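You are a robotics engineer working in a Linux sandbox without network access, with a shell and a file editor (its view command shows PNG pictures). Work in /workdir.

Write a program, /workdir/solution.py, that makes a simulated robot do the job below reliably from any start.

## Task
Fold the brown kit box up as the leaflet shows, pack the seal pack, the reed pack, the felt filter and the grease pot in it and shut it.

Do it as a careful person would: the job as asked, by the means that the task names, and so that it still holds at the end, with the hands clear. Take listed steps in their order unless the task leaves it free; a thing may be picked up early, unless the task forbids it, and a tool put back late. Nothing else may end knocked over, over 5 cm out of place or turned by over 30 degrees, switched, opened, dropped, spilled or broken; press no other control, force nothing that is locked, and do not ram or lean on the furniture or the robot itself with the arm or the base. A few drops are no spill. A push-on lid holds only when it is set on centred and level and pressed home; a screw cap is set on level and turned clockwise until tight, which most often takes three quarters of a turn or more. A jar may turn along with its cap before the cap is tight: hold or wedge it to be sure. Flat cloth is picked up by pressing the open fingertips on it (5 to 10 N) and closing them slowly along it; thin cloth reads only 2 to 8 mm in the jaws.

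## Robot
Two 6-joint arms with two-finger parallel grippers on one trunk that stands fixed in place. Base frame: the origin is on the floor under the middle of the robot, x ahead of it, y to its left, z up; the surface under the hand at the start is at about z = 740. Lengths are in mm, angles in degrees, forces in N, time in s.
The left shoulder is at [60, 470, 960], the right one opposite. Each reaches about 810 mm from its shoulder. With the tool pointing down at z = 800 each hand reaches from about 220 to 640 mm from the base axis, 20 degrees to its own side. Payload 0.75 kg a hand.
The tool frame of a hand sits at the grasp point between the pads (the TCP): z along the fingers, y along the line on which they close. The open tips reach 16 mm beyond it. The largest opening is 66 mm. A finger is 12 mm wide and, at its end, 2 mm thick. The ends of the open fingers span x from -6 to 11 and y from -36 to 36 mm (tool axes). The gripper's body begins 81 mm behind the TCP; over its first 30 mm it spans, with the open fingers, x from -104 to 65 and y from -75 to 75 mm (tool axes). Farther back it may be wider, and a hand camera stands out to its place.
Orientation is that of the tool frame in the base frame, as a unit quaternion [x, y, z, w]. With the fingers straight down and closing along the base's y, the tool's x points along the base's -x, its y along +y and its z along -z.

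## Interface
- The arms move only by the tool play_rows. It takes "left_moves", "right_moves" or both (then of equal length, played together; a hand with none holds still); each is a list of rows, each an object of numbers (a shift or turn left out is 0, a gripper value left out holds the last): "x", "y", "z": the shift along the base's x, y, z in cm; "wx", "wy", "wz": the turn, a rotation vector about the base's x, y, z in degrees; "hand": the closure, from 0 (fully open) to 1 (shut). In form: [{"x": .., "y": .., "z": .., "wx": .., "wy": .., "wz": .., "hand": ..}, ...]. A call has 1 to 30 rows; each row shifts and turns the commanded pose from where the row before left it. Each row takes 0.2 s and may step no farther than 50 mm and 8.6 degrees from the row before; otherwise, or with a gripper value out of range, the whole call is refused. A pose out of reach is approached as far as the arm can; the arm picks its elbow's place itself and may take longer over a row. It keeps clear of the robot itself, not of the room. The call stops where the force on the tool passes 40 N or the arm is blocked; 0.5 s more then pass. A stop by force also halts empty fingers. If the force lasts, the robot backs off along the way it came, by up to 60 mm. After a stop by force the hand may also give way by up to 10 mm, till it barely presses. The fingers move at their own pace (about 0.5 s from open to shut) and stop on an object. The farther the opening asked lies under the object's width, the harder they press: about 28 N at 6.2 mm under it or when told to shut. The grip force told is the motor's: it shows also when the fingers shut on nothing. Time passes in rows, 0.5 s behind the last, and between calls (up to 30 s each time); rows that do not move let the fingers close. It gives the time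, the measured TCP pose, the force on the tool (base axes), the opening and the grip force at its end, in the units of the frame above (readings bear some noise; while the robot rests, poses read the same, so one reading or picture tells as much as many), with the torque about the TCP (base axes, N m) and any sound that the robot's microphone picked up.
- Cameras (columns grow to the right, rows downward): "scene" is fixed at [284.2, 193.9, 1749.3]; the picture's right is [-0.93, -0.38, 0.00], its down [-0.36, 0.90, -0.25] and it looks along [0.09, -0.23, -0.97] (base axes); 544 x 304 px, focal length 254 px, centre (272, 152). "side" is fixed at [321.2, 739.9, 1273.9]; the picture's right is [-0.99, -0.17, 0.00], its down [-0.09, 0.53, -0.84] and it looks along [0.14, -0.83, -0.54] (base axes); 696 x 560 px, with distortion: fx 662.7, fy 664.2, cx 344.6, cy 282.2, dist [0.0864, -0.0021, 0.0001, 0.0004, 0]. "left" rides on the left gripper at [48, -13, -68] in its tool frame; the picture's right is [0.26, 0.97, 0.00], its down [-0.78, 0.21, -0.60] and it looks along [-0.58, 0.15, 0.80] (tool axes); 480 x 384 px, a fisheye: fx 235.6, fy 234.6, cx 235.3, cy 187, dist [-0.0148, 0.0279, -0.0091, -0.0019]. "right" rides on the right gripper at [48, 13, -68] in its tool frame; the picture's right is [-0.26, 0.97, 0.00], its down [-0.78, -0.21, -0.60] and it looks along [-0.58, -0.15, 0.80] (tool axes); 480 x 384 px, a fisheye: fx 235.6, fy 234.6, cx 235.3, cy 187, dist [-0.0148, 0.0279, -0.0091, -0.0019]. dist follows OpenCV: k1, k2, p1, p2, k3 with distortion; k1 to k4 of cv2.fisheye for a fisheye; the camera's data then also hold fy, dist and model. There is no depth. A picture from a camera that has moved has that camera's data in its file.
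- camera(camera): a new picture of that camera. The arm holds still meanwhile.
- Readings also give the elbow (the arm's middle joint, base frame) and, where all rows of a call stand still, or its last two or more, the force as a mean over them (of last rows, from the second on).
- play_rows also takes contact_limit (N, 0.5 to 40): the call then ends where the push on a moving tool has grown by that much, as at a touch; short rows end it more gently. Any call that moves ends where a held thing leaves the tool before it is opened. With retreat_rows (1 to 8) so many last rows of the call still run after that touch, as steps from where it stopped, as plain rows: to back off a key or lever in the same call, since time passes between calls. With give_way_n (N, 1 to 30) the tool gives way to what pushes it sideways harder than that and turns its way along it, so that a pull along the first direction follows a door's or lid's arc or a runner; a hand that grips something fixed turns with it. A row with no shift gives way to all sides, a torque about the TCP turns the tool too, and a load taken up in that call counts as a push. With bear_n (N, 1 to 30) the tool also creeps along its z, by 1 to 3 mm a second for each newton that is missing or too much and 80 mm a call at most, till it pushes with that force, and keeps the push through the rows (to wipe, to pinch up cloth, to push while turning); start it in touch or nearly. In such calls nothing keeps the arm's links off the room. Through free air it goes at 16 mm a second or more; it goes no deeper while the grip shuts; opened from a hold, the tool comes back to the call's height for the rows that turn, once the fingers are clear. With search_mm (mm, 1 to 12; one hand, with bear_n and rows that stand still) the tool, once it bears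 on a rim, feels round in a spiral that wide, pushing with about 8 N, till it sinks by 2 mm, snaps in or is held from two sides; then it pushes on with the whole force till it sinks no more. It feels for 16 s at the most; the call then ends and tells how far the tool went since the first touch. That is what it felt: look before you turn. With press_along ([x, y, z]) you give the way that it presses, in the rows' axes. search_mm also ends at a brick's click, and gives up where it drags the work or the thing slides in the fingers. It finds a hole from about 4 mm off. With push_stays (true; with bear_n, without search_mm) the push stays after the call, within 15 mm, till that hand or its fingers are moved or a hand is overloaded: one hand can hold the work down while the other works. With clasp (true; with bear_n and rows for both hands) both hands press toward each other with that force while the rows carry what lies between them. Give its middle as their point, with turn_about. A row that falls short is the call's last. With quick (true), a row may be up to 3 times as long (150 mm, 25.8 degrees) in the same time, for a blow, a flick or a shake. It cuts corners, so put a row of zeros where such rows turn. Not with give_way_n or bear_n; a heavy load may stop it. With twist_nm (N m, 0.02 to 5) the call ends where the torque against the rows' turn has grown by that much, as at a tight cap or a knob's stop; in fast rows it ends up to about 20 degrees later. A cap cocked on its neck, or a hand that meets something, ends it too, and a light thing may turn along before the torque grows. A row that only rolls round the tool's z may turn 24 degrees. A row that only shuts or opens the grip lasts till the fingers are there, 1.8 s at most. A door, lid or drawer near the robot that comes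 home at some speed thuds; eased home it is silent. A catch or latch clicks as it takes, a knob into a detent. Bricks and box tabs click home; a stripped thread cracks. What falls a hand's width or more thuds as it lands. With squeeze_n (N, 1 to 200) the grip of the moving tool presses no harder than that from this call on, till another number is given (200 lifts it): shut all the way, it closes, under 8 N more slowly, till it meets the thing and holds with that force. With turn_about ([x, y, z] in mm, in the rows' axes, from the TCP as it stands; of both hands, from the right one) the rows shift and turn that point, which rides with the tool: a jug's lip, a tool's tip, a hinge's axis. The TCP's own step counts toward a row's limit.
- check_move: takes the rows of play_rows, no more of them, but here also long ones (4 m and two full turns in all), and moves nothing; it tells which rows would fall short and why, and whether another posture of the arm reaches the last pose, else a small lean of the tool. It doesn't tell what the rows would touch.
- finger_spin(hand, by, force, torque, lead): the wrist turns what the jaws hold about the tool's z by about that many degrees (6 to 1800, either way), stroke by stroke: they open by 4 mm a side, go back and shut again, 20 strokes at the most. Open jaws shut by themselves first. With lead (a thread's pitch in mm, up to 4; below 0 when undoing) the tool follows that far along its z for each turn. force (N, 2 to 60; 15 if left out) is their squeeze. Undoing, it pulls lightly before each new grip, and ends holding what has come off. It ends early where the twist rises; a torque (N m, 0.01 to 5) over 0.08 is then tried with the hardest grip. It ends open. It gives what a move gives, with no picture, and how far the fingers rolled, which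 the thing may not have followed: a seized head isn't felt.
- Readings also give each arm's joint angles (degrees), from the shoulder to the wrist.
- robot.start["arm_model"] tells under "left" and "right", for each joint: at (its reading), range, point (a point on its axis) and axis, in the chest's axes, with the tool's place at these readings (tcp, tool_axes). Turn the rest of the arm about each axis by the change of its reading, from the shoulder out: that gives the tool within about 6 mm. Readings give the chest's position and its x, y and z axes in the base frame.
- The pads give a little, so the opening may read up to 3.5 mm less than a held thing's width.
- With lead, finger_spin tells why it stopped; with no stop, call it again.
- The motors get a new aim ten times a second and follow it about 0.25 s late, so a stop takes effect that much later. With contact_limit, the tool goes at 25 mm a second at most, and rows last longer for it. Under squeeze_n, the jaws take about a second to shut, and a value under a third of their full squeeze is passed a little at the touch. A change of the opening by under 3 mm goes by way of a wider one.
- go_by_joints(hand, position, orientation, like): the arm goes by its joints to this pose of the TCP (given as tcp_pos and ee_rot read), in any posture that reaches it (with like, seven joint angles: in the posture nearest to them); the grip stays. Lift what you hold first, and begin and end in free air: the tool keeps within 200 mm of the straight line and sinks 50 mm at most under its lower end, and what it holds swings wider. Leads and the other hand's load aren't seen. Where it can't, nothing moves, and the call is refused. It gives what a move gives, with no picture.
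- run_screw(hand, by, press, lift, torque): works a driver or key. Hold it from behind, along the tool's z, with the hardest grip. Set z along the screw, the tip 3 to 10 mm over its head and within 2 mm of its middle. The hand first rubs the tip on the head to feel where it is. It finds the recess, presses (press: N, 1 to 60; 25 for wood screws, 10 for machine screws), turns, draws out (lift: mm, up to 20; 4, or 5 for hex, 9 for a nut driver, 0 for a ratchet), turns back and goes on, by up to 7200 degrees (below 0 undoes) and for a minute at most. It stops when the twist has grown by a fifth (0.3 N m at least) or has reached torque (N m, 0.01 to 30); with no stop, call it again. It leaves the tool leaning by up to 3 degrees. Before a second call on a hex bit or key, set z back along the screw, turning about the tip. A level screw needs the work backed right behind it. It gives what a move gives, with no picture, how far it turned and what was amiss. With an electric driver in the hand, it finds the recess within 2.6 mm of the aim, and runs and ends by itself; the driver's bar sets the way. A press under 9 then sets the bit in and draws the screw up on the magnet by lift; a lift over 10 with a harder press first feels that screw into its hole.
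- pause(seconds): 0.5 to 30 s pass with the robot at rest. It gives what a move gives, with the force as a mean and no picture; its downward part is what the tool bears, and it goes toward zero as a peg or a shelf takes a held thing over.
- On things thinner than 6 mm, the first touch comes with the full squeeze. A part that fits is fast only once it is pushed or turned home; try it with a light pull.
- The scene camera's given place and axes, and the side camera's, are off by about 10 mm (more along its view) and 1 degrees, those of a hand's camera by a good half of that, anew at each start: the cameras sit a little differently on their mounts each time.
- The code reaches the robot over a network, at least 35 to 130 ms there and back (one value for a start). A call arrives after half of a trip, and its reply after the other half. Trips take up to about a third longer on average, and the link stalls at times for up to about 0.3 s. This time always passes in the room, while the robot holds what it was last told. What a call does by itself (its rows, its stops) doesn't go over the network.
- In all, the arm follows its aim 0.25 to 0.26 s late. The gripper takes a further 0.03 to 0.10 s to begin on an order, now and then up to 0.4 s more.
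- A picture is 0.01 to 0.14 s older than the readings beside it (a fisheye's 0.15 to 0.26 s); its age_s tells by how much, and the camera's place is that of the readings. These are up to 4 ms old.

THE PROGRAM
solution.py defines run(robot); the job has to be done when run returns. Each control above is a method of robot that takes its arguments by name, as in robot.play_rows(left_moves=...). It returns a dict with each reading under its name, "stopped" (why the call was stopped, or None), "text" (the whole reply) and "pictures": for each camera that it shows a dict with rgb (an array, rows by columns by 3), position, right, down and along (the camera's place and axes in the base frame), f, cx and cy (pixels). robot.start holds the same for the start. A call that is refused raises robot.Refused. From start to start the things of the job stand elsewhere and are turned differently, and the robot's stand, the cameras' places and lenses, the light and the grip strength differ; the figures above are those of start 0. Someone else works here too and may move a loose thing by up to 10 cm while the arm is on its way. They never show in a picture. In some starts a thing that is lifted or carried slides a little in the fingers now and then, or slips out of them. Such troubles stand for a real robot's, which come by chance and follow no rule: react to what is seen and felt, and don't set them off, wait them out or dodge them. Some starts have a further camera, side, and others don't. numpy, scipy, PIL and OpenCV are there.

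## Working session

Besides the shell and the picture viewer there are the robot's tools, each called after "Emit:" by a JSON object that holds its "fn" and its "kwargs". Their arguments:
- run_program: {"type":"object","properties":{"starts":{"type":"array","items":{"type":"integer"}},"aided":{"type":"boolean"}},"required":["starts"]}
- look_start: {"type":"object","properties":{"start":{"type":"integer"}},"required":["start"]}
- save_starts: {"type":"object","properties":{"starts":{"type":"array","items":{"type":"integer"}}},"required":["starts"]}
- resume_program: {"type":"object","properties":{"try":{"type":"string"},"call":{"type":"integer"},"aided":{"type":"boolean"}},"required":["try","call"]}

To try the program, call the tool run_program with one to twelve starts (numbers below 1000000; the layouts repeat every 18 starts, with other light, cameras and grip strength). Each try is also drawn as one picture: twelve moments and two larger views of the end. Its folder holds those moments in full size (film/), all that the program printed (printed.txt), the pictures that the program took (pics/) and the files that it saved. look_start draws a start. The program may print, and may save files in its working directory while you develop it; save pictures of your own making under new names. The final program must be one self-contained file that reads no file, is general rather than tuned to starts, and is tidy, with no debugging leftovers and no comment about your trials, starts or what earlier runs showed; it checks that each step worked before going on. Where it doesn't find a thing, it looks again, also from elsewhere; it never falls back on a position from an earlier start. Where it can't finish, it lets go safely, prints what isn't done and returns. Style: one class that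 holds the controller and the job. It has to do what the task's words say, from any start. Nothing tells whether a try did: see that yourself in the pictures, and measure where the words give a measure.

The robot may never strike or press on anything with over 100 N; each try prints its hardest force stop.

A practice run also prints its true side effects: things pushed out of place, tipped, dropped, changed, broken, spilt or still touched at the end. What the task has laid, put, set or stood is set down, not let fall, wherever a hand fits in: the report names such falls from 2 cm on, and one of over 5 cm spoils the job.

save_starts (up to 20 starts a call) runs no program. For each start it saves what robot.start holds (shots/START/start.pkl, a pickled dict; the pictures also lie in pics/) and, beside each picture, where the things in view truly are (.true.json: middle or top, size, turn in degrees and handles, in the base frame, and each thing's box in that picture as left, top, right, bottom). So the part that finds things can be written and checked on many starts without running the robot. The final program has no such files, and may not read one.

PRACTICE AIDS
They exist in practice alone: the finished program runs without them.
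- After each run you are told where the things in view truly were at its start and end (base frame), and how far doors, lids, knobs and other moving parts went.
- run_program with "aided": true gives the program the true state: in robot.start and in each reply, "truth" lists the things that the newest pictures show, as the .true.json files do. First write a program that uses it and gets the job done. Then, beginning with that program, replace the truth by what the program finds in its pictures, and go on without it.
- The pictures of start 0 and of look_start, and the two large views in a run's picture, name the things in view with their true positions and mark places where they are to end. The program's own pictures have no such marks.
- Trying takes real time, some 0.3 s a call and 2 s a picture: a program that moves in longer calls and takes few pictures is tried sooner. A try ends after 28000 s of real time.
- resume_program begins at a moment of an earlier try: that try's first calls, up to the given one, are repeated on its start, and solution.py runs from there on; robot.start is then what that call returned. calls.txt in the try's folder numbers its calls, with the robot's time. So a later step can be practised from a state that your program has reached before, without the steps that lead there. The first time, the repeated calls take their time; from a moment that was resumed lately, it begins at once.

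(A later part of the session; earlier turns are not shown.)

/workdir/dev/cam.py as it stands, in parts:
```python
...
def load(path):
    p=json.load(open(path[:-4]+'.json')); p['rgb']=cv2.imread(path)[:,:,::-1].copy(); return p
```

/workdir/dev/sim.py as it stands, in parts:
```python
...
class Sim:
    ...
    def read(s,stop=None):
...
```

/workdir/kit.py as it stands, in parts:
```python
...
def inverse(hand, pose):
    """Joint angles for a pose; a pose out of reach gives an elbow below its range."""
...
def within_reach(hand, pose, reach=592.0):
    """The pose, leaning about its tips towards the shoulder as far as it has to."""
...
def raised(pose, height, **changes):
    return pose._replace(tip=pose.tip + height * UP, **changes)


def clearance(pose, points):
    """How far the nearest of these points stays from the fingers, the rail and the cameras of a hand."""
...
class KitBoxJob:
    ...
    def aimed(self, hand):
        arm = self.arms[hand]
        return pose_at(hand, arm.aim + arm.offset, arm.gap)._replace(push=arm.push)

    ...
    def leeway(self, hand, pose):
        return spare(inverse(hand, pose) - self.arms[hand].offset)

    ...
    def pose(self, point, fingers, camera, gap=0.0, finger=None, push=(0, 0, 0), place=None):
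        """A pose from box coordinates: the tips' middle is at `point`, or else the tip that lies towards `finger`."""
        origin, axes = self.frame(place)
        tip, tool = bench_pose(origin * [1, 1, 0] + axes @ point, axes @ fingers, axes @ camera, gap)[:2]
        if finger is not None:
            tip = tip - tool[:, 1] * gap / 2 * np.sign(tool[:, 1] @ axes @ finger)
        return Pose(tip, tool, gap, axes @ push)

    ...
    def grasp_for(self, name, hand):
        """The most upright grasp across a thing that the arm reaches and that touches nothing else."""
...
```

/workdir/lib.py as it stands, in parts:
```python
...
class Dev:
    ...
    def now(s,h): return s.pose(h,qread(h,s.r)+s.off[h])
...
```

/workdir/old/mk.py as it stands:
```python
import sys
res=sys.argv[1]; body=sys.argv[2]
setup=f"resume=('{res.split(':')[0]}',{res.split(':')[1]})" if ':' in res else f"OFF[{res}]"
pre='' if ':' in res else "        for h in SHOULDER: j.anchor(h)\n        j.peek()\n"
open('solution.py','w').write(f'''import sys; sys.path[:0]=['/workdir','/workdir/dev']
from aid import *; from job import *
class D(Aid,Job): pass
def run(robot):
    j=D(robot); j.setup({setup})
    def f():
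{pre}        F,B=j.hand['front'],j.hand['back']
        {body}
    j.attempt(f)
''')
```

```bash
cd /workdir && sed -n 1120,1335p tmp/ctx12/final099.py
```

```text
        self.go(back, *[at(lid, 5 + (lid - 77) / 2) for lid in np.linspace(77, 92, 8)])
        self.wait(20)
        self.check_fold(6)

    # ------------------------------------------------------------ the things
    def note(self, name, views):
        """Note where a thing is, if one of these views shows it."""
        found = [find for view in views for find in spot(view, THINGS[name])]
        self.places.pop(name, None)
        if found:
            self.places[name] = max(found, key=lambda find: find[0])[1]
        return bool(found)

    def look_for(self, name, hand):
        self.wait(0.5)
        return self.note(name, [self.view(hand)])

    def search(self, name, near):
        """Look over the bench for a thing, beginning near a point."""
        for x, y, lean in sorted(LOOKOUTS, key=lambda lookout: np.hypot(lookout[0] + 50 - near[0], lookout[1] - near[1])):
            hand = self.hand_for(y)
            self.travel(hand, within_reach(hand, bench_pose([x, y, 220], leaning(lean, 0), -U, OPEN)), 220)
            if self.look_for(name, hand):
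                return
        raise Setback(f"the {name} is not to be seen")

    def hand_for(self, y):
        """The hand for this side of the bench; the other one gets out of its way."""
        hand, other = list(HANDS)[::1 if y > 0 else -1]
        if np.linalg.norm(self.aimed(other).tip - home_pose(other).tip) > 20:
            self.travel(other, home_pose(other), 220)
        return hand

    def obstacles(self, but):
        things = [thing_points(THINGS[name], place) for name, place in self.places.items() if name != but]
        return np.concatenate([STAND, self.box_points()[:, 0, 0], *things])

    def in_box(self, name):
        u, v, _ = self.local(thing_points(THINGS[name], self.places[name])).T
        return np.abs(u).max() < 81 and -65 < v.min() and v.max() < 72

    def grasp_for(self, name, hand):
        """The most upright grasp across a thing that the arm reaches and that touches nothing else."""
        thing, (x, y, yaw), obstacles = THINGS[name], self.places[name], self.obstacles(name)
        floor = CARD if np.all(np.abs(self.local([x, y, BENCH])) < 90) else 0
        rolls = {roll: 0 for roll in range(0, 180, 20 if is_round(thing) else 180)}
        if not is_round(thing):
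            rolls.update({90: 30} if thing.length < 60 else {-22: 15, 22: 15})
        now, options = self.aimed(hand), []
        reluctance = 16 if np.hypot(*(now.tip[:2] - [x, y])) < 40 else 1  # a hand over the thing keeps its roll
        for (roll, cost), flip, pitch, bank in product(rolls.items(), (0, 180), range(-48, 49, 4), (-10, -5, 0, 5, 10)):
            way = about_z(yaw + roll + flip)
            cost += abs(pitch) + 2.5 * abs(bank) + way[0, 0] + reluctance * np.linalg.norm(way[:, 0] - now.axes[:, 0])
            options.append((cost, way, pitch, bank))
        options.sort(key=lambda option: option[0])
        jaws = (OPEN, 5), (min(thing.width + 12, OPEN), 1), (min(thing.width + 8, OPEN), -4)
        for leeway, (gap, room) in product((1, -1.5), jaws):
            for _, way, pitch, bank in options:
                tips = [x, y, floor + 5 + gap / 2 * sin(abs(bank))] + 6 * sin(pitch) * way[:, 0]
                pose = bench_pose(tips, way @ leaning(pitch, bank), way[:, 0], gap)
                if self.leeway(hand, pose) > leeway and min(clearance(raised(pose, up), obstacles) for up in (0, 40)) > room:
                    return pose
        raise Setback(f"no hand can get at the {name}")

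    def pick(self, name):
        """Close in on a thing, looking as the hand goes, and take it. Gives the hand and its pose."""
        thing, height = THINGS[name], 90
        if name not in self.places:
            self.search(name, self.aimed(min(HANDS, key=lambda hand: self.aimed(hand).tip[2])).tip)
        for _ in range(9):
            place = self.places[name]
            hand = self.hand_for(place[1])
            grasp, now = self.grasp_for(name, hand), self.aimed(hand)
            above = within_reach(hand, raised(grasp, height))
            if np.linalg.norm(above.tip - now.tip) > 12 or np.abs(inverse(hand, above) - inverse(hand, now)).max() > 25:
                height = 90
                self.travel(hand, within_reach(hand, raised(grasp, height)), max(95, now.tip[2] - BENCH))
            elif height == 90:
                height = 35
                self.go(hand, within_reach(hand, raised(grasp, height)))
            else:
                break
            if not self.look_for(name, hand):
                self.search(name, place)
        else:
            raise Setback(f"the {name} does not keep its place")
        self.go(hand, raised(grasp, 25), grasp, grasp, step=6)
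        grasp = grasp._replace(gap=0)
        self.go(hand, grasp, grasp, grasp, grasp)
        if not thing.width - 8 < self.measured(hand).gap < thing.length + 2:
            self.release(hand, thing)
            raise Setback(f"the {name} is not between the fingers")
        self.carrying = hand, grasp, thing
        return hand, grasp

    def check_held(self):
        hand, _, thing = self.carrying
        if self.measured(hand).gap < thing.width / 2:
            raise Setback("it slipped out of the fingers")

    def set_down(self, pose):
        hand, _, thing = self.carrying
        self.check_held()
        self.go(hand, raised(pose, 10), step=10)
        self.go(hand, pose, pose._replace(push=-3 * UP), step=3)
        self.release(hand, thing)

    def release(self, hand, thing):
        self.carrying, now = None, self.aimed(hand)
        self.go(hand, *[Pose(now.tip, now.axes, min(max(thing.width, self.measured(hand).gap) + 10, OPEN))] * 4)
        self.rise(hand)

    def put_back(self):
        if self.carrying:
            hand, grasp, _ = self.carrying
            try:
                self.check_held()
                self.travel(hand, raised(grasp, 20), 75)
                self.set_down(grasp)
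            finally:
                self.carrying = None

    def work_zone(self):
        """Points that the box and the hands will sweep over from now on."""
        origin, axes = self.frame(self.station(*FOR_LID))
        lanes = origin + np.arange(-350, 451, 20)[:, None] * axes[:, 1]
        ways = np.concatenate([np.linspace(self.place, self.station(*station), 5) for station in FOR_SIDE.values()])
        return np.concatenate([lanes, *[self.box_points(place)[::3, 0, 0] for place in ways]])[:, :2]

    def set_aside(self, name, hand, grasp):
        """Put the thing in the hand on a free part of the bench where it can be taken from straight above."""
        zone, (x, y, yaw) = self.work_zone(), self.places[name]
        others = [place[:2] for other, place in self.places.items() if other != name]
        spots = [np.array(point) for point in product(range(330, 600, 15), range(-560, 561, 15))]
        for goal in sorted(spots, key=lambda point: np.hypot(*(point - [x, y]))):
            if (np.hypot(*(goal - SHOULDER[hand][:2])) > 545 or np.hypot(*(zone - goal).T).min() < THINGS[name].length / 2 + 55
                    or any(np.hypot(*(other - goal)) < 100 for other in others)):
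                continue
            for turn in (0, 30, -30, 60, -60, 90, -90):
                way = about_z(turn)
                pose = Pose(np.r_[goal, 0] + way @ (grasp.tip - [x, y, 0]), way @ grasp.axes, 0)
                if self.leeway(hand, pose) > 3 and clearance(pose._replace(gap=OPEN), self.obstacles(name)) > 10:
                    self.travel(hand, raised(pose, 25), 40)
                    self.set_down(pose)
                    self.places[name] = np.r_[goal, yaw + turn]
                    if not self.look_for(name, hand):
                        self.search(name, goal)
                    return
        raise Setback(f"there is no free place for the {name}")

    def make_room(self):
        """Set aside the things that are in the way, and fetch those that lie too far out."""
        for name in THINGS:
            if name not in self.places:
                self.search(name, self.place)
        for name, thing in THINGS.items():
            place = self.places[name][:2]
            if (np.hypot(*(self.work_zone() - place).T).min() < thing.length / 2 + 40
                    or min(np.hypot(*(shoulder[:2] - place)) for shoulder in SHOULDER.values()) > 610):
                self.set_aside(name, *self.pick(name))

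    def pack(self, name):
        thing = THINGS[name]
        self.bring_box(FOR_PACKING, (10, 20, 6))
        for _ in range(3):
            hand, grasp = self.pick(name)
            if grasp.axes[2, 2] < -cos(9) and self.measured(hand).gap < thing.width + 1:
                break
            self.set_aside(name, hand, grasp)
        else:
            raise Setback(f"the {name} cannot be taken from above")
        slot = self.pose([-self.lid_side * thing.slot[0], thing.slot[1], CARD + 5], leaning(0, 0), -V)
        self.travel(hand, within_reach(hand, raised(slot, 67)), 75)
        self.check_held()
        self.check_unmoved()
        goal = within_reach(hand, slot._replace(tip=slot.tip - self.slid(hand, thing) * slot.axes[:, 0]))
        self.go(hand, raised(goal, 55))
        self.set_down(goal)
        if not self.look_for(name, hand):
            self.search(name, slot.tip)
        askew = not is_round(thing) and abs(cos(self.places[name][2] - self.place[2])) > sin(15)
        if askew or np.abs(self.places[name] - slot.tip)[:2].max() > 7:
            raise Setback(f"the {name} does not lie at its place in the box")

    def slid(self, hand, thing):
        """How far along the fingers' width the thing in the hand is off their middle."""
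        view, (tip, axes) = self.view(hand), self.measured(hand)[:2]
        evidence, yaw = thing_evidence(view, thing), np.degrees(np.arctan2(axes[1, 0], axes[0, 0]))

        def match(shift):
            x, y, z = tip + shift * axes[:, 0]
            return evidence[thing_cover(view, thing, [x, y, yaw], z - BENCH - 4)].mean()

        return max(range(-20, 21), key=match)

    def check_packing(self):
        """Look at all things once more, since putting one in may have disturbed another."""
        views = []
        for s in HANDS.values():
            hand = self.hand_for(s)
            above = bench_pose([self.place[0] - 10, self.place[1] + 25 * s, 140], leaning(0, 0), -U, OPEN)
            self.travel(hand, within_reach(hand, above), 140)
            self.wait(0.5)
            views.append(self.view(hand))
        for name in [name for name in THINGS if not (self.note(name, views) and self.in_box(name))]:
            self.pack(name)


def run(robot):
    KitBoxJob(robot).run()
```

```bash
cd /workdir && sed -n 425,672p tmp/ctx12/final099.py; cat mk.py; cat Q S T
```

```text
# The first of the two creases at the wall's top gives only if the inner fingertip begins by pressing close to them.
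FIRST_BEND = [(-119, 29, 48, 50, 2, 0), (-114, 28, 48, 50, 5, 1), (-107, 26, 48, 50, 10, 8), (-99, 24, 48, 46, 8, 13),
              (-93, 25, 44, 40, 5, 14)]
BEND_AGAIN = [(-105, 28, 48, OPEN, 2, 0), (-83, 36, 48, 56, 8, 2), (-83, 36, 39, 40, 7, 6)]
ROLL = [(-83, 30, 30, 40, 4, 6), (-83, 28, 20, 37, 4, 6), (-83, 25, 12, 29, 4, 5), (-83, 19, 4, 22, 3, 3)]


class Setback(Exception):
    """A step did not go as it should."""


class KitBoxJob:
    def __init__(self, robot):
        self.robot, self.reading = robot, robot.start
        self.arms = {hand: SimpleNamespace(offset=np.zeros(6)) for hand in HANDS}
        for hand in HANDS:
            self.adopt(hand)
        self.mounts = {}
        for camera, picture in robot.start["pictures"].items():
            origin, axes = forward(camera, self.joints(camera))[:2] if camera in HANDS else (np.zeros(3), np.eye(3))
            self.mounts[camera] = SimpleNamespace(
                place=axes.T @ (picture["position"] - origin), error=np.zeros(6),
                axes=axes.T @ np.array([picture["right"], picture["down"], picture["along"]]).T)
        self.lid_side, self.place = 1, np.array([440.0, 0, 0])  # 1: at yaw 0 the lid is towards the left arm
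        self.angles = {name: 0.0 for name in PANELS if name not in ("base", "wall top")}
        self.folding = {}  # the angles that the fold in hand is to leave
        self.places, self.heard, self.carrying, self.slips = {}, "", None, Counter()

    # ------------------------------------------------------------ the job
    def steps(self):
        return [("find the flat box", self.calibrate), ("make room on the bench", self.make_room),
                ("fold up one side", self.fold_side), ("fold up the other side", self.fold_side),
                *[(f"turn in the {side} front ear", partial(self.fold_ear, "front", side)) for side in SIDES],
                ("roll the front wall in", self.fold_front),
                *[(f"turn in the {side} back ear", partial(self.fold_ear, "back", side)) for side in SIDES],
                *[(f"fold the {side} wing", partial(self.fold_wing, side)) for side in SIDES],
                ("fold the flap", self.fold_flap), ("raise the back wall", self.fold_back),
                *[(f"pack the {name}", partial(self.pack, name)) for name in THINGS],
                ("check the packing", self.check_packing), ("shut the lid", self.shut)]

    def run(self):
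        steps = self.steps()
        while steps and self.attempt(*steps[0]):
            steps.pop(0)
        self.attempt("take the hands away", self.home)
        print("Not done: " + ", ".join(what for what, _ in steps) if steps else "The box is folded, packed and shut.")

    def attempt(self, what, step):
        for _ in range(10):
            try:
                step()
                self.folding = {}
                return True
            except (Setback, self.robot.Refused) as trouble:
                print(f"Trying to {what}: {trouble}")
                self.recover()
        return False

    def recover(self):
        """Put down what is carried, let go of the card and see how the box now stands."""
        for action in (self.put_back, self.let_go, self.look_at_box):
            try:
                action()
            except (Setback, self.robot.Refused) as trouble:
                print(f"While letting go: {trouble}")

    def let_go(self):
        for hand in HANDS:
            now = self.aimed(hand)
            if now.tip[2] < BENCH + 150:
                now = Pose(now.tip, now.axes, 35 if 0.5 < self.measured(hand).gap < 25 else now.gap)
                self.go(hand, now, now, now, now._replace(tip=now.tip - 30 * now.axes[:, 2]), squeeze_n=200)

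    # ------------------------------------------------------------ moving the arms
    def joints(self, hand):
        q = np.array(self.reading[f"{hand}_joint angles"])[[0, 1, 3, 4, 5, 6]]
        return q * [-1, 1, 1, -1, 1, -1] if hand == "left" else q

    def measured(self, hand):
        return pose_at(hand, self.joints(hand) + self.arms[hand].offset, self.reading[f"{hand}_opening"])

    def aimed(self, hand):
        arm = self.arms[hand]
        return pose_at(hand, arm.aim + arm.offset, arm.gap)._replace(push=arm.push)

    def adopt(self, hand):
        """Take the measured pose as the aim, as the robot does at the start and after a stop."""
        arm, q = self.arms[hand], self.joints(hand)
        arm.aim, arm.drift, arm.gap, arm.push = q, np.zeros(6), self.reading[f"{hand}_opening"], np.zeros(3)
        arm.command = self.resting_command(hand)

    def resting_command(self, hand):
        self.arms[hand].anchored = False
        q = self.joints(hand)
        return (*forward(hand, q - SAG * moments(hand, q, np.zeros(3))[0])[:2], self.reading[f"{hand}_opening"])

    def command(self, hand, aim, gap, push):
        """The TCP, axes and opening to ask for so that the joints get to `aim` against their sag and friction."""
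        arm, (weight, effort) = self.arms[hand], moments(hand, aim, push)
        arm.drift = np.clip(arm.drift + (aim - arm.aim) / 0.15, -1, 1)
        arm.aim, arm.gap, arm.push = aim, gap, push
        drag = arm.drift * (DRAG + DRAG_PER_LOAD * np.abs(effort - weight))
        return (*forward(hand, aim + GIVE * effort - SAG * weight + drag)[:2], gap)

    def leeway(self, hand, pose):
        return spare(inverse(hand, pose) - self.arms[hand].offset)

    def rows(self, commands):
        """The rows from the hands' last commands to these, as many as their limits call for."""
        steps = {hand: np.r_[(tcp - self.arms[hand].command[0]) / 10, turn_between(self.arms[hand].command[1], axes)]
                 for hand, (tcp, axes, _) in commands.items()}
        count = 1 + int(max(max(np.linalg.norm(s[:3]) / 4.5, np.linalg.norm(s[3:]) / 8.4) for s in steps.values()))
        rows = {}
        for hand, (_, _, gap) in commands.items():
            step = np.round(steps[hand] / count, 2)  # the robot takes no finer figures
            row, (tcp, axes, opening) = dict(zip(("x", "y", "z", "wx", "wy", "wz"), step.tolist())), self.arms[hand].command
            if abs(gap - opening) > 3.2 or gap == 0 != opening:
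                row["hand"], opening = float(np.clip(1 - gap / OPEN, 0, 1)), gap
            self.arms[hand].command = tcp + 10 * count * step[:3], turned(count * step[3:]) @ axes, opening
            rows[f"{hand}_moves"] = row
        return [rows] * count

    def play(self, tracks, **options):
        """Play a list of (joint angles, gap, push) for each hand."""
        for hand, track in tracks.items():
            if any(np.any(q < JOINT_MIN + 2) or np.any(q > JOINT_MAX - 2) for q, _, _ in track):
                raise Setback(f"the {hand} arm cannot reach")
        plan = [{hand: self.command(hand, *step) for hand, step in zip(tracks, steps)} for steps in zip(*tracks.values())]
        while plan:
            idle = {hand: arm.command for hand, arm in self.arms.items()}
            rows, left = [], []
            while plan and len(rows) < 27:
                new = self.rows(plan[0])
                rows, left, plan = rows + new, left + [plan] * len(new), plan[1:]
            self.reading = self.robot.play_rows(**{key: [row[key] for row in rows] for key in rows[0]}, **options)
            self.heard += self.reading["text"]
            stopped = self.reading["stopped"]
            if stopped and "left the tool" in stopped and not self.carrying:
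                # card that folds between the fingers is taken for a thing that slips out of them
                row = re.search(r"row (\d+)", self.reading["text"])
                plan = [{**idle, **commands} for commands in left[min(int(row[1]), len(left) - 1) if row else -1]]
                for hand, arm in self.arms.items():
                    arm.command = self.resting_command(hand)
            elif stopped or "out of reach" in self.reading["text"]:
                for hand in HANDS:
                    self.adopt(hand)
                raise Setback(f"a move was stopped: {stopped}")

    def move(self, paths, step=20.0, turn=6.0, **options):
        """Move hands in straight lines through their lists of poses, by at most `step` and `turn` a row."""
        last, tracks = {hand: self.aimed(hand) for hand in paths}, {hand: [] for hand in paths}
        for goals in zip(*paths.values()):
            legs = {hand: (goal.tip - last[hand].tip, turn_between(last[hand].axes, goal.axes))
                    for hand, goal in zip(paths, goals)}
            count = 1 + int(max(max(np.linalg.norm(d) / step, np.linalg.norm(w) / turn) for d, w in legs.values()))
            for (hand, (d, w)), goal in zip(legs.items(), goals):
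                for t in np.arange(1, count + 1) / count:
                    pose = Pose(last[hand].tip + t * d, turned(t * w) @ last[hand].axes, goal.gap)
                    push = last[hand].push + t * (goal.push - last[hand].push)
                    tracks[hand].append((inverse(hand, pose) - self.arms[hand].offset, goal.gap, push))
                last[hand] = goal
        self.play(tracks, **options)

    def go(self, hand, *poses, **options):
        self.move({hand: poses}, **options)

    def swing(self, goals):
        """Take hands through free air to new poses: the tips go straight, the wrists turn the way their joints allow."""
        tracks, ends = {}, {hand: inverse(hand, goal) - self.arms[hand].offset for hand, goal in goals.items()}
        count = 2 + int(max(max(np.linalg.norm(goals[hand].tip - self.aimed(hand).tip) / 30,
                                np.linalg.norm(ends[hand] - self.arms[hand].aim) / 4.5) for hand in goals))
        for hand, goal in goals.items():
            arm = self.arms[hand]
            way = list(zip(np.linspace(self.aimed(hand).tip, goal.tip, count + 1)[1:],
                           np.linspace(arm.aim, ends[hand], count + 1)[1:] + arm.offset))
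            joints = [inverse(hand, Pose(tip, forward(hand, q)[1], 0)) for tip, q in way]
            if min(spare(q - arm.offset) for q in joints) < -1:
                joints = [with_wrist_set(hand, tip, q) for tip, q in way]
            tracks[hand] = [(q - arm.offset, goal.gap, goal.push) for q in joints]
        self.play(tracks)

    def anchor(self, hand):
        """Give the robot the command anew as a whole pose, so that rows start from a known one."""
        tcp, axes, _ = self.arms[hand].command
        self.arms[hand].anchored = True
        self.reading = self.robot.go_by_joints(hand=hand, position=tcp.tolist(),
                                               orientation=Rotation.from_matrix(axes).as_quat().tolist())

    def wait(self, seconds):
        self.reading = self.robot.pause(seconds=seconds)
        self.heard += self.reading["text"]

    def rise(self, hand, height=90):
        """Ease off any push, then go straight up."""
        now = self.aimed(hand)
        poses = [raised(now, 2 * (1 - t), push=now.push * t) for t in (0.66, 0.33, 0)] if now.push.any() else []
        for level in (min(height, 90), height):
            if now.tip[2] < BENCH + level - 5:
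                now = within_reach(hand, Pose(np.r_[now.tip[:2], BENCH + level], now.axes, now.gap))
                poses.append(now)
        if poses:
            self.go(hand, *poses)
        if not self.arms[hand].anchored:
            self.anchor(hand)

    def travel(self, hand, goal, height=90):
        """Go to a pose from above."""
        self.rise(hand, height)
        self.swing({hand: within_reach(hand, raised(goal, max(0, BENCH + height - goal.tip[2])))})
        if goal.tip[2] < BENCH + height:
            self.go(hand, goal)

    def home(self):
        for hand in HANDS:
            self.rise(hand, 220)
        self.swing({hand: home_pose(hand) for hand in HANDS})

    # ------------------------------------------------------------ places on the box
    @property
    def hand(self):
        """The hands at the two ends of the box."""
        return dict(zip(("back", "front"), list(HANDS)[::self.lid_side]))

    def frame(self, place=None):
        x, y, yaw = self.place if place is None else place
        return np.array([x, y, BENCH]), about_z(yaw) * [1, self.lid_side, 1]

    def local(self, point):
        origin, axes = self.frame()
        return (point - origin) @ axes

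    def station(self, x, y, turn):
        return np.array([x, y * self.lid_side, -turn * self.lid_side], float)

    def pose(self, point, fingers, camera, gap=0.0, finger=None, push=(0, 0, 0), place=None):
        """A pose from box coordinates: the tips' middle is at `point`, or else the tip that lies towards `finger`."""
        origin, axes = self.frame(place)
        tip, tool = bench_pose(origin * [1, 1, 0] + axes @ point, axes @ fingers, axes @ camera, gap)[:2]
        if finger is not None:
            tip = tip - tool[:, 1] * gap / 2 * np.sign(tool[:, 1] @ axes @ finger)
        return Pose(tip, tool, gap, axes @ push)

    def box_points(self, place=None, angles=None):
        origin, axes = self.frame(place)
        return box_shape(tuple({**self.angles, **(angles or {})}.items())) @ axes.T + origin

    # ------------------------------------------------------------ looking
    def view(self, camera):
import sys
# mk.py [run:call] "setup keywords" ["code"]
a=sys.argv[1:];res=a.pop(0).split(':') if a and ':' in a[0] and 'start' in a[0] else None
kw=','.join(([f"resume=('{res[0]}',{res[1]})"] if res else [])+[k for k in a[:1] if k])
open('/workdir/solution.py','w').write(f'''import sys; sys.path[:0]=['/workdir','/workdir/dev']
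from aid import *
def run(robot):
    j=Aid(robot).setup({kw}); F,B=j.hand['front'],j.hand['back']
    def f():
        {a[1] if len(a)>1 else 'j.run()'}
    j.guarded(f)
''')
#!/bin/bash
# short outcome of each try of a run
for d in runs/$1_*; do echo "${d##*_start}: $(grep -E 'PRINT|@  at|CRASH|LOST' $d/log.txt | sed -E 's/@ PRINT //; s/Trying to //; s/a move was stopped: stopped in //; s/: the force on the tool passed its limit//; s/\(the readings.*//; s/ go:.*#/ #/; s/@  at //; s/The box is folded.*/DONE/' | cut -c1-110 | tr '\n' ';')"; done
#!/bin/bash
# S run start [pattern]
grep -v '^#' /workdir/runs/$1_start$2/log.txt | grep -E "${3:-.}" | sed 's/  */ /g; s/\. /  /g; s/\.\]/]/g; s/  */ /g; s/stopped in row.*(\(.*\) hand): the force.*/FORCE \1/' | cut -c1-${4:-150}
#!/bin/bash
# T run start from to [pattern]
awk -v a=$3 -v b=$4 '/^#[0-9]/{n=substr($1,2)+0} /^@[0-9]+ #/{n=substr($2,2)+0} n>=a&&n<=b' /workdir/runs/$1_start$2/log.txt | grep -E "${5:-.}" | sed 's/  */ /g; s/\. /  /g; s/\.\]/]/g; s/  */ /g; s/\[ /[/g; s/stopped in row \([0-9]*\).*(\(.*\) hand): the force.*/FORCE \2 row \1/' | cut -c1-170
```

```bash
cd /workdir && sed -n 244,268p kit.py; ./S 100 303 . 170 | head -80
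```

```text
    return np.concatenate([RIMS[name] @ turn.T + shift for name, (turn, shift) in frames.items()])


# ---------------------------------------------------------------- the things to pack
Thing = namedtuple("Thing", "colour length width height slot")
THINGS = {"seal pack": Thing("blue", 58, 54, 20, (28, -26)), "reed pack": Thing("green", 62, 34, 18, (-40, -26)),
          "felt filter": Thing("white", 41.5, 41.5, 20, (-40, 40)), "grease pot": Thing("red", 37.5, 37.5, 21, (20, 40))}


def is_round(thing):
    return thing.length == thing.width


def thing_points(thing, place, floor=0.0):
    """Points round the foot and the top of a thing at (x, y, yaw)."""
    ring = np.c_[cos(np.arange(0, 360, 15)), sin(np.arange(0, 360, 15)), np.zeros(24)]
    if not is_round(thing):
        ring /= np.abs(ring).max(axis=1, keepdims=True)
    foot = ring * [thing.length / 2, thing.width / 2, 0] @ about_z(place[2]).T + [*place[:2], BENCH + floor]
    return np.concatenate([foot, foot + thing.height * UP])


# ---------------------------------------------------------------- pictures
BENCH_TINT = np.array([-0.42, -0.23])  # logarithms of red and of blue over green
BENCH_GRID = np.stack([*np.mgrid[220:820:2, -700:700:2], np.full((300, 700), BENCH)], -1)
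@0 #0 0s find the flat box
@ cal [476.4 76.6 2.5] [6.4 7.6 0.5]
 thing 70 seal pack [546.5 395 82 ] [3.5 8 0 ] [10 0]
 thing 70 reed pack [654 512 3] [-2 10 0] [9 0]
 thing 70 felt filter [ 716 -185 0] [11 10 29] [10 0]
 thing 70 grease pot [ 452.5 -314 0 ] [ 11.5 6 -23 ] [10 0]
@1 #70 122s make room on the bench
 thing 74 felt filter [ 715.5 -186 0 ] [10.5 9 29 ] [10 0]
 thing 77 felt filter [ 718 -185 0] [13 10 29] [10 0]
 thing 81 felt filter [ 714.5 -184.5 0 ] [ 9.5 10.5 29 ] [10 0]
 thing 85 felt filter [ 715.5 -185.5 0 ] [10.5 9.5 29 ] [10 0]
 thing 88 felt filter [ 718.5 -186 0 ] [13.5 9 29 ] [10 0]
 thing 92 felt filter [ 714.5 -185 0 ] [ 9.5 10 29 ] [10 0]
 thing 96 felt filter [ 715.5 -186 0 ] [10.5 9 29 ] [10 0]
 thing 99 felt filter [ 719 -185 0] [14 10 29] [10 0]
 thing 104 felt filter [ 714.5 -185 0 ] [ 9.5 10 29 ] [10 0]
@ at make_room:1280 pick:1206 # 104
@ PRINT Trying to make room on the bench: the felt filter does not keep its place
@ box [477 77 2] [6.7 8.1 0.5]
@1 #111 191s make room on the bench
 thing 116 felt filter [ 715.5 -185 0 ] [10.5 10 29 ] [10 0]
 thing 119 felt filter [ 719 -184.5 0 ] [14 10.5 29 ] [10 0]
 thing 124 felt filter [ 715.5 -184 0 ] [10.5 11 29 ] [10 0]
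 thing 129 felt filter [ 715.5 -186 0 ] [10.5 9 29 ] [10 0]
 thing 132 felt filter [ 719 -185.5 0 ] [14 9.5 29 ] [10 0]
 thing 136 felt filter [ 715.5 -183.5 0 ] [10.5 11.5 29 ] [10 0]
 thing 140 felt filter [ 717 -185.5 0 ] [12 9.5 29 ] [10 0]
 thing 143 felt filter [ 714.5 -184 0 ] [ 9.5 11 29 ] [10 0]
 thing 147 felt filter [ 716 -186 0] [11 9 29] [10 0]
@ at make_room:1280 pick:1206 # 147
@ PRINT Trying to make room on the bench: the felt filter does not keep its place
@ box [477 77 2] [6.8 8 0.5]
@1 #153 258s make room on the bench
 thing 158 felt filter [ 715.5 -186 0 ] [10.5 9 29 ] [10 0]
 thing 161 felt filter [ 719.5 -185.5 0 ] [14.5 9.5 29 ] [10 0]
 thing 166 felt filter [ 714 -183.5 0 ] [ 9 11.5 29 ] [10 0]
 thing 169 felt filter [ 715 -184 0] [10 11 29] [10 0]
 > jump 181 look_for:1135 felt filter [ 705 -195 151 10 0] [ 575 -344 -179 10 0]
 thing 181 felt filter [ 587 -336.5 0 ] [12 7.5 -1 ] [10 0]
 thing 184 grease pot [ 452.5 -315 0 ] [ 11.5 5 -23 ] [10 0]
 thing 187 grease pot [ 452.5 -315 0 ] [ 11.5 5 -23 ] [10 0]
 > jump 198 look_for:1135 grease pot [ 441 -320 -157 10 0] [ 497 -416 -157 10 0]
 thing 198 grease pot [ 509 -410 0] [ 12 6 -23] [10 0]
@99 #198 326s take the hands away
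@ PRINT The box is folded, packed and shut.
@ end 200 332.0 18
```

```bash
cd /workdir && wc -l dev/aid.py && cat dev/aid.py
```

```text
92 dev/aid.py
"""Development wrapper round kit.py: logging against the truth, snapshots for resuming."""
import sys,pickle,copy,traceback,inspect,os,time
sys.path[:0]=['/workdir','/workdir/dev']
import kit; from kit import *
np.set_printoptions(precision=1,suppress=True,linewidth=200)
class Count:
    def __init__(s,robot,job): s.r=robot; s.n=0; s.start=robot.start; s.Refused=robot.Refused; s.job=job
    def __getattr__(s,k):
        def f(**a):
            s.n+=1; o=getattr(s.r,k)(**a)
            if k=='camera': s.job.got(o)
            return o
        return f
SKIP=('robot','sim','logf','snaps','frames','data','first','last','peeks')
class Aid(KitBoxJob):
    sim=None; first=0; last=99; peeks=()
    def setup(s,resume=None,log='log.txt',**k):
        s.robot=Count(s.robot,s); s.logf=open(log,'w') if log else sys.stdout; s.snaps={}; s.frames=[]; s.true={}; s.data=[]; s.tp={}; s.stepno=0; kit.print=lambda *a:s.say('@ PRINT',*a); s.__dict__.update(k)
        if resume:
            s.__dict__.update(pickle.load(open(f'/workdir/runs/{resume[0]}/snaps.pkl','rb'))[resume[1]]); s.robot.n=resume[1]; s.first=s.stepno
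        return s
    def canon(s,n):
        n=n.replace('brown kit box ','').replace('lid wing','wing').replace('lid flap','flap');a,b=('far','near')[::s.lid_side]
        return n.replace('right',a).replace('left',b)
    def got(s,o):
        for t in o.get('truth',[]):
            if 'now' in t: s.true[s.canon(t['name'])]=(float(t['now']),s.robot.n)
            elif t['name'] in THINGS or t['name']=='brown kit box':
                n=t['name'];p=np.array([*t['centre'][:2],t['yaw'],t['centre'][2]-BENCH,t.get('tilt',0)],float)
                if n in s.tp and np.hypot(*(p-s.tp[n])[:2])>15: s.say('  > jump',s.robot.n,s.where(),n,s.tp[n],p)
                s.tp[n]=p
        if s.true.get('inner wall',[0,-1])[1]==s.robot.n: s.true['inner wall']=(s.true['inner wall'][0]+s.true.get('wall top',[0])[0],s.robot.n)
    def tbox(s):
        p=s.tp.get('brown kit box',np.zeros(3))[:3].copy(); p[2]=(p[2]+(180 if s.lid_side>0 else 0))%360-180; return p
    def say(s,*a): print(*a,file=s.logf,flush=True)
    def state(s): return copy.deepcopy({k:({a:b for a,b in v.items() if a!='pictures'} if k=='reading' else v) for k,v in s.__dict__.items() if k not in SKIP})
    def where(s):
        f=[f for f in inspect.stack(0) if f.filename.endswith('kit.py') and f.function not in('play','move','go','swing','<lambda>','view','<listcomp>')]; return f'{f[0].function}:{f[0].lineno}' if f else '-'
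    def steps(s): return super().steps()[s.first:s.last]
    def attempt(s,what,step):
        names=[w for w,_ in super().steps()]; s.stepno=names.index(what) if what in names else 99
        def f():
            s.snaps[s.robot.n]=s.state(); s.say(f"@{s.stepno} #{s.robot.n} {s.reading['clock']:.0f}s {what}")
            try: step()
            except Exception: s.say('@  at',' '.join(f'{f.name}:{f.lineno}' for f in traceback.extract_tb(sys.exc_info()[2]) if f.filename.endswith('kit.py')),'#',s.robot.n); raise
        return super().attempt(what,f)
    def play(s,tracks,**o):
        try: super().play(tracks,**o)
        except Setback as e:
            for h,t in tracks.items(): s.say('  range',h,np.min([q for q,*_ in t],0),np.max([q for q,*_ in t],0))
            raise
        finally:
            w=s.where();A=s.frame()[1]
            for h in tracks:
                m=s.measured(h);s.say(f"#{s.robot.n} {w} {'F' if h==s.hand['front'] else 'B'}",s.local(m.tip).round(),'e',(m.tip-s.aimed(h).tip)@A,'f',(s.reading[h+'_wrist_force']@A).round(),f'g{m.gap:.1f}')
                if min(q[4] for q,*_ in tracks[h])<16: s.say('  !! J5',w,h,round(min(q[4] for q,*_ in tracks[h])))
            x=[l for l in s.reading['text'].split('\n') if l and not l.startswith(('left_','right_','chest','clock','stops so')) and 'joints allow' not in l]
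            if x: s.say('  **',x)
            if s.sim:
                bad={f'{a}/{b}':round(f) for (a,b),f in s.sim.hits.items() if 'finger' not in a or 'finger' in b or s.sim.own[s.sim.gn.index(b)] or b=='plate'}; s.sim.hits={}
                if bad: s.say('  !! HIT',w,bad)
                s.frames.append((f'{s.robot.n} {w}',s.sim.d.qpos.copy()))
            else:
                s.snaps[s.robot.n]=s.state()
                if w.split(':')[0] in s.peeks: s.peek()
    def peek(s,cam='scene'):
        old=dict(s.true); s.robot.camera(camera=cam)
        s.say('   >>',s.tbox(),*[f'{k} {v[0]:.0f},' for k,v in s.true.items() if abs(v[0]-old.get(k,[0])[0])>.7])
    def view(s,camera):
        v=super().view(camera); v.n=s.robot.n; return v
    def keep(s,kind,views,*a): s.data.append((kind,s.state(),[(v.n,v.camera,{**v.lens,'rgb':cv2.imencode('.png',v.lens['rgb'])[1]},v.joints) for v in views],*a))
    def fit_errors(s,views):
        s.keep('cal',views)
        try: super().fit_errors(views)
        finally: s.say('@  cal',s.place,s.place-s.tbox())
    def wait(s,t):
        super().wait(t)
        if 'click' in s.reading['text']: s.say('  ** click in wait')
    def track(s,views):
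        expected=s.folding; s.keep('track',views,expected); ok=super().track(views); T={k:v[0] for k,v in s.true.items() if v[1]>s.robot.n-4}
        s.say('@  box',*([] if ok else['LOST']),s.place.round(),*([s.place-s.tbox()] if s.tp else[]),*[f'{k} {a:.0f}/{T.get(k,np.nan):.0f}' for k,a in s.angles.items() if k in expected or abs(a-T.get(k,a))>7]); return ok
    def note(s,name,views):
        if len(views)==1: s.keep('note',views,name)
        ok=super().note(name,views); t=s.tp.get(name,np.zeros(5))
        s.say('  thing',s.robot.n,name,*([s.places[name],(s.places[name]-t[:3]+90)%180-90] if ok else['NONE']),t[3:]); return ok
    def slid(s,*a): d=super().slid(*a); s.say('  slid',d); return d
    def guarded(s,f):
        try: f()
        except Exception: s.say('@ CRASH',traceback.format_exc()[-900:])
        s.say('@ end',s.robot.n,s.reading['clock'],round(time.process_time()))
        if not s.sim:
            for n in ('snaps','data'): pickle.dump(getattr(s,n),open(n+'.pkl','wb'))
```

```bash
cd /workdir && mkdir -p tmp/ctx13 && cat > tmp/ctx13/g.py <<'E'
import sys,pickle; sys.path[:0]=['/workdir','/workdir/dev']
from aid import *
S=pickle.load(open('/workdir/runs/100_start303/snaps.pkl','rb'))
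print(sorted(k for k in S if 68<k<106))
def job(n):
    j=object.__new__(KitBoxJob); j.__dict__.update(S[n]); return j
name='felt filter'
for n,pl in ((70,(716,-185)),(72,(715.5,-186)),(75,(718,-185)),(79,(714.5,-184.5)),(83,(715.5,-185.5)),(86,(718.5,-186))):
    if n not in S: continue
    j=job(n); j.places[name]=np.array([*pl,0.]); h='right'
    g=j.grasp_for(name,h); now=j.aimed(h)
    print(n,pl,'now',now.tip,inverse(h,now))
    print('    grasp',g.tip,g.axes[:,2].round(2)*100,inverse(h,g),'leeway',round(j.leeway(h,g),1),'gap',g.gap)
    for H in (90,35): print('    above',H,inverse(h,within_reach(h,raised(g,H))))
E
python3 tmp/ctx13/g.py
```

```text
[69, 70, 71, 72, 75, 78, 79, 82, 83, 86, 89, 90, 93, 94, 97, 100, 102, 105]
70 (716, -185) now [ 352.9 -462.4  961.1] [ -0.  -12.2 119.5   2.2  69.2  -3.4]
    grasp [ 720.2 -183.5  747.9] [ 72.  20. -67.] [ 25.7  64.8  53.  -27.9  16.4  27.1] leeway 1.1 gap 66.0
    above 90 [ 25.7  54.8  54.8 -19.   24.   17.6]
    above 35 [ 25.7  60.5  54.6 -24.1  18.9  23.1]
72 (715.5, -186) now [ 720.2 -183.5  837.9] [ 25.7  54.8  54.8 -19.   24.   17.6]
    grasp [ 719.7 -184.5  747.9] [ 72.  20. -67.] [ 25.7  64.6  53.4 -28.2  16.2  27.3] leeway 1.3 gap 66.0
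    above 90 [ 25.7  54.6  55.2 -19.   23.8  17.6]
    above 35 [ 25.7  60.3  55.  -24.3  18.6  23.3]
75 (718, -185) now [ 719.7 -184.5  782.9] [ 25.7  60.3  55.  -24.3  18.6  23.3]
    grasp [ 721.4 -182.1  750.7] [ 64.  38. -66.] [ 21.5  64.7  52.8  26.4  16.2 -45.2] leeway 1.2 gap 66.0
    above 90 [ 21.5  54.8  54.4  17.8  23.9 -36.1]
    above 35 [ 21.5  60.4  54.3  22.7  18.7 -41.4]
79 (714.5, -184.5) now [ 721.4 -182.1  840.7] [ 21.5  54.8  54.4  17.8  23.9 -36.1]
    grasp [ 718.7 -183.   747.9] [ 72.  20. -67.] [ 25.8  64.5  53.6 -28.7  16.2  27.9] leeway 1.4 gap 66.0
    above 90 [ 25.8  54.5  55.3 -19.4  23.8  18.1]
    above 35 [ 25.8  60.2  55.1 -24.7  18.6  23.8]
83 (715.5, -185.5) now [ 718.7 -183.   837.9] [ 25.8  54.5  55.3 -19.4  23.8  18.1]
    grasp [ 719.7 -184.   747.9] [ 72.  20. -67.] [ 25.7  64.7  53.3 -28.2  16.2  27.3] leeway 1.3 gap 66.0
    above 90 [ 25.7  54.6  55.1 -19.1  23.8  17.7]
    above 35 [ 25.7  60.3  54.9 -24.3  18.7  23.3]
86 (718.5, -186) now [ 719.7 -184.   782.9] [ 25.7  60.3  54.9 -24.3  18.7  23.3]
    grasp [ 721.9 -183.1  750.7] [ 64.  38. -66.] [ 21.3  64.7  52.7  26.6  16.2 -45.5] leeway 1.2 gap 66.0
    above 90 [ 21.3  54.8  54.3  17.9  24.  -36.4]
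    above 35 [ 21.3  60.4  54.2  22.9  18.8 -41.7]
```

```bash
cd /workdir && cp tmp/ctx12/final099.py kit.py && python3 - <<'E'
s=open('kit.py').read()
def r(a,b):
    global s
    assert s.count(a)==1,a
    s=s.replace(a,b)
r('''        reluctance = 16 if np.hypot(*(now.tip[:2] - [x, y])) < 40 else 1  # a hand over the thing keeps its roll
''','''        over = np.hypot(*(now.tip[:2] - [x, y])) < 40  # a hand over the thing keeps its posture if it can
''')
r('''way[0, 0] + reluctance * np.linalg.norm''','''way[0, 0] + (16 if over else 1) * np.linalg.norm''')
r('''                if self.leeway(hand, pose) > leeway and min(clearance(raised(pose, up), obstacles) for up in (0, 40)) > room:
''','''                needed = -1.5 if over and np.abs(pose.axes - now.axes).max() < 0.04 else leeway
                if self.leeway(hand, pose) > needed and min(clearance(raised(pose, up), obstacles) for up in (0, 40)) > room:
''')
open('kit.py','w').write(s)
E
python3 tmp/ctx13/g.py | grep -v above; ls -d runs/09[2-8]* | tr '\n' ' '; ./Q 098; ./Q 097; python3 mk.py "last=2"
```

```text
[69, 70, 71, 72, 75, 78, 79, 82, 83, 86, 89, 90, 93, 94, 97, 100, 102, 105]
70 (716, -185) now [ 352.9 -462.4  961.1] [ -0.  -12.2 119.5   2.2  69.2  -3.4]
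    grasp [ 720.2 -183.5  747.9] [ 72.  20. -67.] [ 25.7  64.8  53.  -27.9  16.4  27.1] leeway 1.1 gap 66.0
72 (715.5, -186) now [ 720.2 -183.5  837.9] [ 25.7  54.8  54.8 -19.   24.   17.6]
    grasp [ 719.7 -184.5  747.9] [ 72.  20. -67.] [ 25.7  64.6  53.4 -28.2  16.2  27.3] leeway 1.3 gap 66.0
75 (718, -185) now [ 719.7 -184.5  782.9] [ 25.7  60.3  55.  -24.3  18.6  23.3]
    grasp [ 722.2 -183.5  747.9] [ 72.  20. -67.] [ 25.6  65.3  52.  -26.9  16.8  26. ] leeway 0.6 gap 66.0
79 (714.5, -184.5) now [ 721.4 -182.1  840.7] [ 21.5  54.8  54.4  17.8  23.9 -36.1]
    grasp [ 718.7 -183.   747.9] [ 72.  20. -67.] [ 25.8  64.5  53.6 -28.7  16.2  27.9] leeway 1.4 gap 66.0
83 (715.5, -185.5) now [ 718.7 -183.   837.9] [ 25.8  54.5  55.3 -19.4  23.8  18.1]
    grasp [ 719.7 -184.   747.9] [ 72.  20. -67.] [ 25.7  64.7  53.3 -28.2  16.2  27.3] leeway 1.3 gap 66.0
86 (718.5, -186) now [ 719.7 -184.   782.9] [ 25.7  60.3  54.9 -24.3  18.7  23.3]
    grasp [ 722.7 -184.5  747.9] [ 72.  20. -67.] [ 25.5  65.3  52.  -26.7  16.8  25.7] leeway 0.6 gap 66.0
runs/092_start201 runs/092_start206 runs/093_start201 runs/094_start104 runs/094_start201 runs/094_start206 runs/094_start212 runs/094_start213 runs/094_start214 runs/094_start215 runs/094_start216 runs/094_start217 runs/094_start218 runs/094_start219 runs/094_start220 runs/095_start201 runs/096_start201 runs/097_start201 runs/098_start201 201: 
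201: 
```

Emit:
{"fn": "run_program", "kwargs": {"starts": [303,321], "aided": true}}

```text
start 303: the program ran to its end; ended at 201 s after 113 calls; force stops 0; side effects: none; picture: runs/101_start303/film.png
truly, at the start (base frame, mm): brown kit box middle [470.0, 69.0, 741.0], turned -178.0 degrees; seal pack middle [543.0, 387.0, 750.0], turned -98.0 degrees; brown kit box inside top [470.0, 68.0, 743.0], turned -178.0 degrees; reed pack middle [656.0, 502.0, 749.0], turned -177.0 degrees; felt filter middle [705.0, -195.0, 750.0], turned 151.0 degrees; grease pot middle [441.0, -320.0, 750.0], turned -157.0 degrees; brown kit box right front ear middle [348.0, 173.0, 741.0], turned to -0.0 degrees (shut 90.0, open 0.0); brown kit box wall top middle [465.0, 208.0, 741.0], turned to -0.0 degrees (shut 90.0, open 0.0); brown kit box front wall middle [466.0, 178.0, 741.0], turned to -0.0 degrees (shut 90.0, open 0.0); brown kit box inner wall middle [464.0, 237.0, 741.0], turned to -0.0 degrees (shut 90.0, open 0.0); brown kit box right side middle [351.0, 66.0, 741.0], turned to 0.0 degrees (shut 90.0, open 0.0); brown kit box right back ear middle [355.0, -42.0, 741.0], turned to 0.0 degrees (shut 90.0, open 0.0); brown kit box left front ear middle [584.0, 181.0, 741.0], turned to -0.0 degrees (shut 90.0, open 0.0); brown kit box right lid wing middle [369.0, -148.0, 741.0], turned to 0.0 degrees (shut 90.0, open 0.0); brown kit box left side middle [588.0, 73.0, 741.0], turned to 0.0 degrees (shut 90.0, open 0.0); brown kit box back wall middle [473.0, -39.0, 741.0], turned to -0.0 degrees (shut 90.0, open 0.0)
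truly, at the end (base frame, mm): brown kit box middle [470.0, 69.0, 741.0], turned -178.0 degrees; seal pack middle [543.0, 387.0, 750.0], turned -98.0 degrees; brown kit box inside top [470.0, 68.0, 743.0], turned -178.0 degrees; reed pack middle [656.0, 502.0, 749.0], turned -177.0 degrees; felt filter middle [573.0, -345.0, 750.0], turned -180.0 degrees; grease pot middle [497.0, -418.0, 750.0], turned -158.0 degrees; brown kit box inner wall middle [464.0, 237.0, 741.0], turned to -0.0 degrees (shut 90.0, open 0.0); brown kit box lid flap middle [479.0, -240.0, 741.0], turned to 0.0 degrees (shut 90.0, open 0.0); brown kit box wall top middle [465.0, 208.0, 741.0], turned to -0.0 degrees (shut 90.0, open 0.0); brown kit box right front ear middle [348.0, 173.0, 741.0], turned to -0.0 degrees (shut 90.0, open 0.0); brown kit box front wall middle [466.0, 178.0, 741.0], turned to -0.0 degrees (shut 90.0, open 0.0); brown kit box right lid wing middle [369.0, -148.0, 741.0], turned to 0.0 degrees (shut 90.0, open 0.0); brown kit box lid middle [476.0, -142.0, 741.0], turned to 0.0 degrees (shut 90.0, open 0.0); brown kit box left front ear middle [584.0, 181.0, 741.0], turned to -0.0 degrees (shut 90.0, open 0.0)
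truly, parts that move: brown kit box right front ear turns from 90 (shut) to 0 (open) degrees: -0 at the start, -0 to -0 on the way, -0 at the end; brown kit box wall top turns from 90 (shut) to 0 (open) degrees: -0 at the start, -0 to -0 on the way, -0 at the end; brown kit box front wall turns from 90 (shut) to 0 (open) degrees: -0 at the start, -0 to -0 on the way, -0 at the end; brown kit box inner wall turns from 90 (shut) to 0 (open) degrees: -0 at the start, -0 to -0 on the way, -0 at the end; brown kit box right side turns from 90 (shut) to 0 (open) degrees: 0 at the start, 0 to 0 on the way, 0 at the end; brown kit box right back ear turns from 90 (shut) to 0 (open) degrees: 0 at the start, 0 to 0 on the way, 0 at the end; brown kit box left front ear turns from 90 (shut) to 0 (open) degrees: -0 at the start, -0 to -0 on the way, -0 at the end; brown kit box right lid wing turns from 90 (shut) to 0 (open) degrees: 0 at the start, 0 to 0 on the way, 0 at the end

start 321: the program ran to its end; ended at 199 s after 109 calls; force stops 0; side effects: none; picture: runs/101_start321/film.png
truly, at the start (base frame, mm): brown kit box middle [470.0, 69.0, 741.0], turned -178.0 degrees; seal pack middle [543.0, 387.0, 750.0], turned -98.0 degrees; brown kit box inside top [470.0, 68.0, 743.0], turned -178.0 degrees; reed pack middle [656.0, 502.0, 749.0], turned -177.0 degrees; felt filter middle [705.0, -195.0, 750.0], turned 151.0 degrees; grease pot middle [441.0, -320.0, 750.0], turned -157.0 degrees; brown kit box right front ear middle [348.0, 173.0, 741.0], turned to -0.0 degrees (shut 90.0, open 0.0); brown kit box right lid wing middle [369.0, -148.0, 741.0], turned to 0.0 degrees (shut 90.0, open 0.0); brown kit box right back ear middle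 [355.0, -42.0, 741.0], turned to 0.0 degrees (shut 90.0, open 0.0); brown kit box right side middle [351.0, 66.0, 741.0], turned to 0.0 degrees (shut 90.0, open 0.0); brown kit box front wall middle [466.0, 178.0, 741.0], turned to -0.0 degrees (shut 90.0, open 0.0); brown kit box lid middle [476.0, -142.0, 741.0], turned to 0.0 degrees (shut 90.0, open 0.0); brown kit box wall top middle [465.0, 208.0, 741.0], turned to -0.0 degrees (shut 90.0, open 0.0); brown kit box back wall middle [473.0, -39.0, 741.0], turned to -0.0 degrees (shut 90.0, open 0.0); brown kit box inner wall middle [464.0, 237.0, 741.0], turned to -0.0 degrees (shut 90.0, open 0.0); brown kit box lid flap middle [479.0, -240.0, 741.0], turned to 0.0 degrees (shut 90.0, open 0.0)
truly, at the end (base frame, mm): brown kit box middle [470.0, 69.0, 741.0], turned -178.0 degrees; seal pack middle [543.0, 387.0, 750.0], turned -98.0 degrees; brown kit box inside top [470.0, 68.0, 743.0], turned -178.0 degrees; reed pack middle [656.0, 502.0, 749.0], turned -177.0 degrees; felt filter middle [572.0, -345.0, 750.0], turned -180.0 degrees; grease pot middle [497.0, -418.0, 750.0], turned -157.0 degrees; brown kit box inner wall middle [464.0, 237.0, 741.0], turned to -0.0 degrees (shut 90.0, open 0.0); brown kit box lid flap middle [479.0, -240.0, 741.0], turned to 0.0 degrees (shut 90.0, open 0.0); brown kit box wall top middle [465.0, 208.0, 741.0], turned to -0.0 degrees (shut 90.0, open 0.0); brown kit box right front ear middle [348.0, 173.0, 741.0], turned to -0.0 degrees (shut 90.0, open 0.0); brown kit box front wall middle [466.0, 178.0, 741.0], turned to -0.0 degrees (shut 90.0, open 0.0); brown kit box right lid wing middle [369.0, -148.0, 741.0], turned to 0.0 degrees (shut 90.0, open 0.0); brown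 kit box lid middle [476.0, -142.0, 741.0], turned to 0.0 degrees (shut 90.0, open 0.0); brown kit box left front ear middle [584.0, 181.0, 741.0], turned to -0.0 degrees (shut 90.0, open 0.0)
truly, parts that move: brown kit box right front ear turns from 90 (shut) to 0 (open) degrees: -0 at the start, -0 to -0 on the way, -0 at the end; brown kit box right lid wing turns from 90 (shut) to 0 (open) degrees: 0 at the start, 0 to 0 on the way, 0 at the end; brown kit box right back ear turns from 90 (shut) to 0 (open) degrees: 0 at the start, 0 to 0 on the way, 0 at the end; brown kit box right side turns from 90 (shut) to 0 (open) degrees: 0 at the start, 0 to 0 on the way, 0 at the end; brown kit box front wall turns from 90 (shut) to 0 (open) degrees: -0 at the start, -0 to -0 on the way, -0 at the end; brown kit box lid turns from 90 (shut) to 0 (open) degrees: 0 at the start, 0 to 0 on the way, 0 at the end; brown kit box wall top turns from 90 (shut) to 0 (open) degrees: -0 at the start, -0 to -0 on the way, -0 at the end; brown kit box back wall turns from 90 (shut) to 0 (open) degrees: -0 at the start, -0 to -0 on the way, -0 at the end
```

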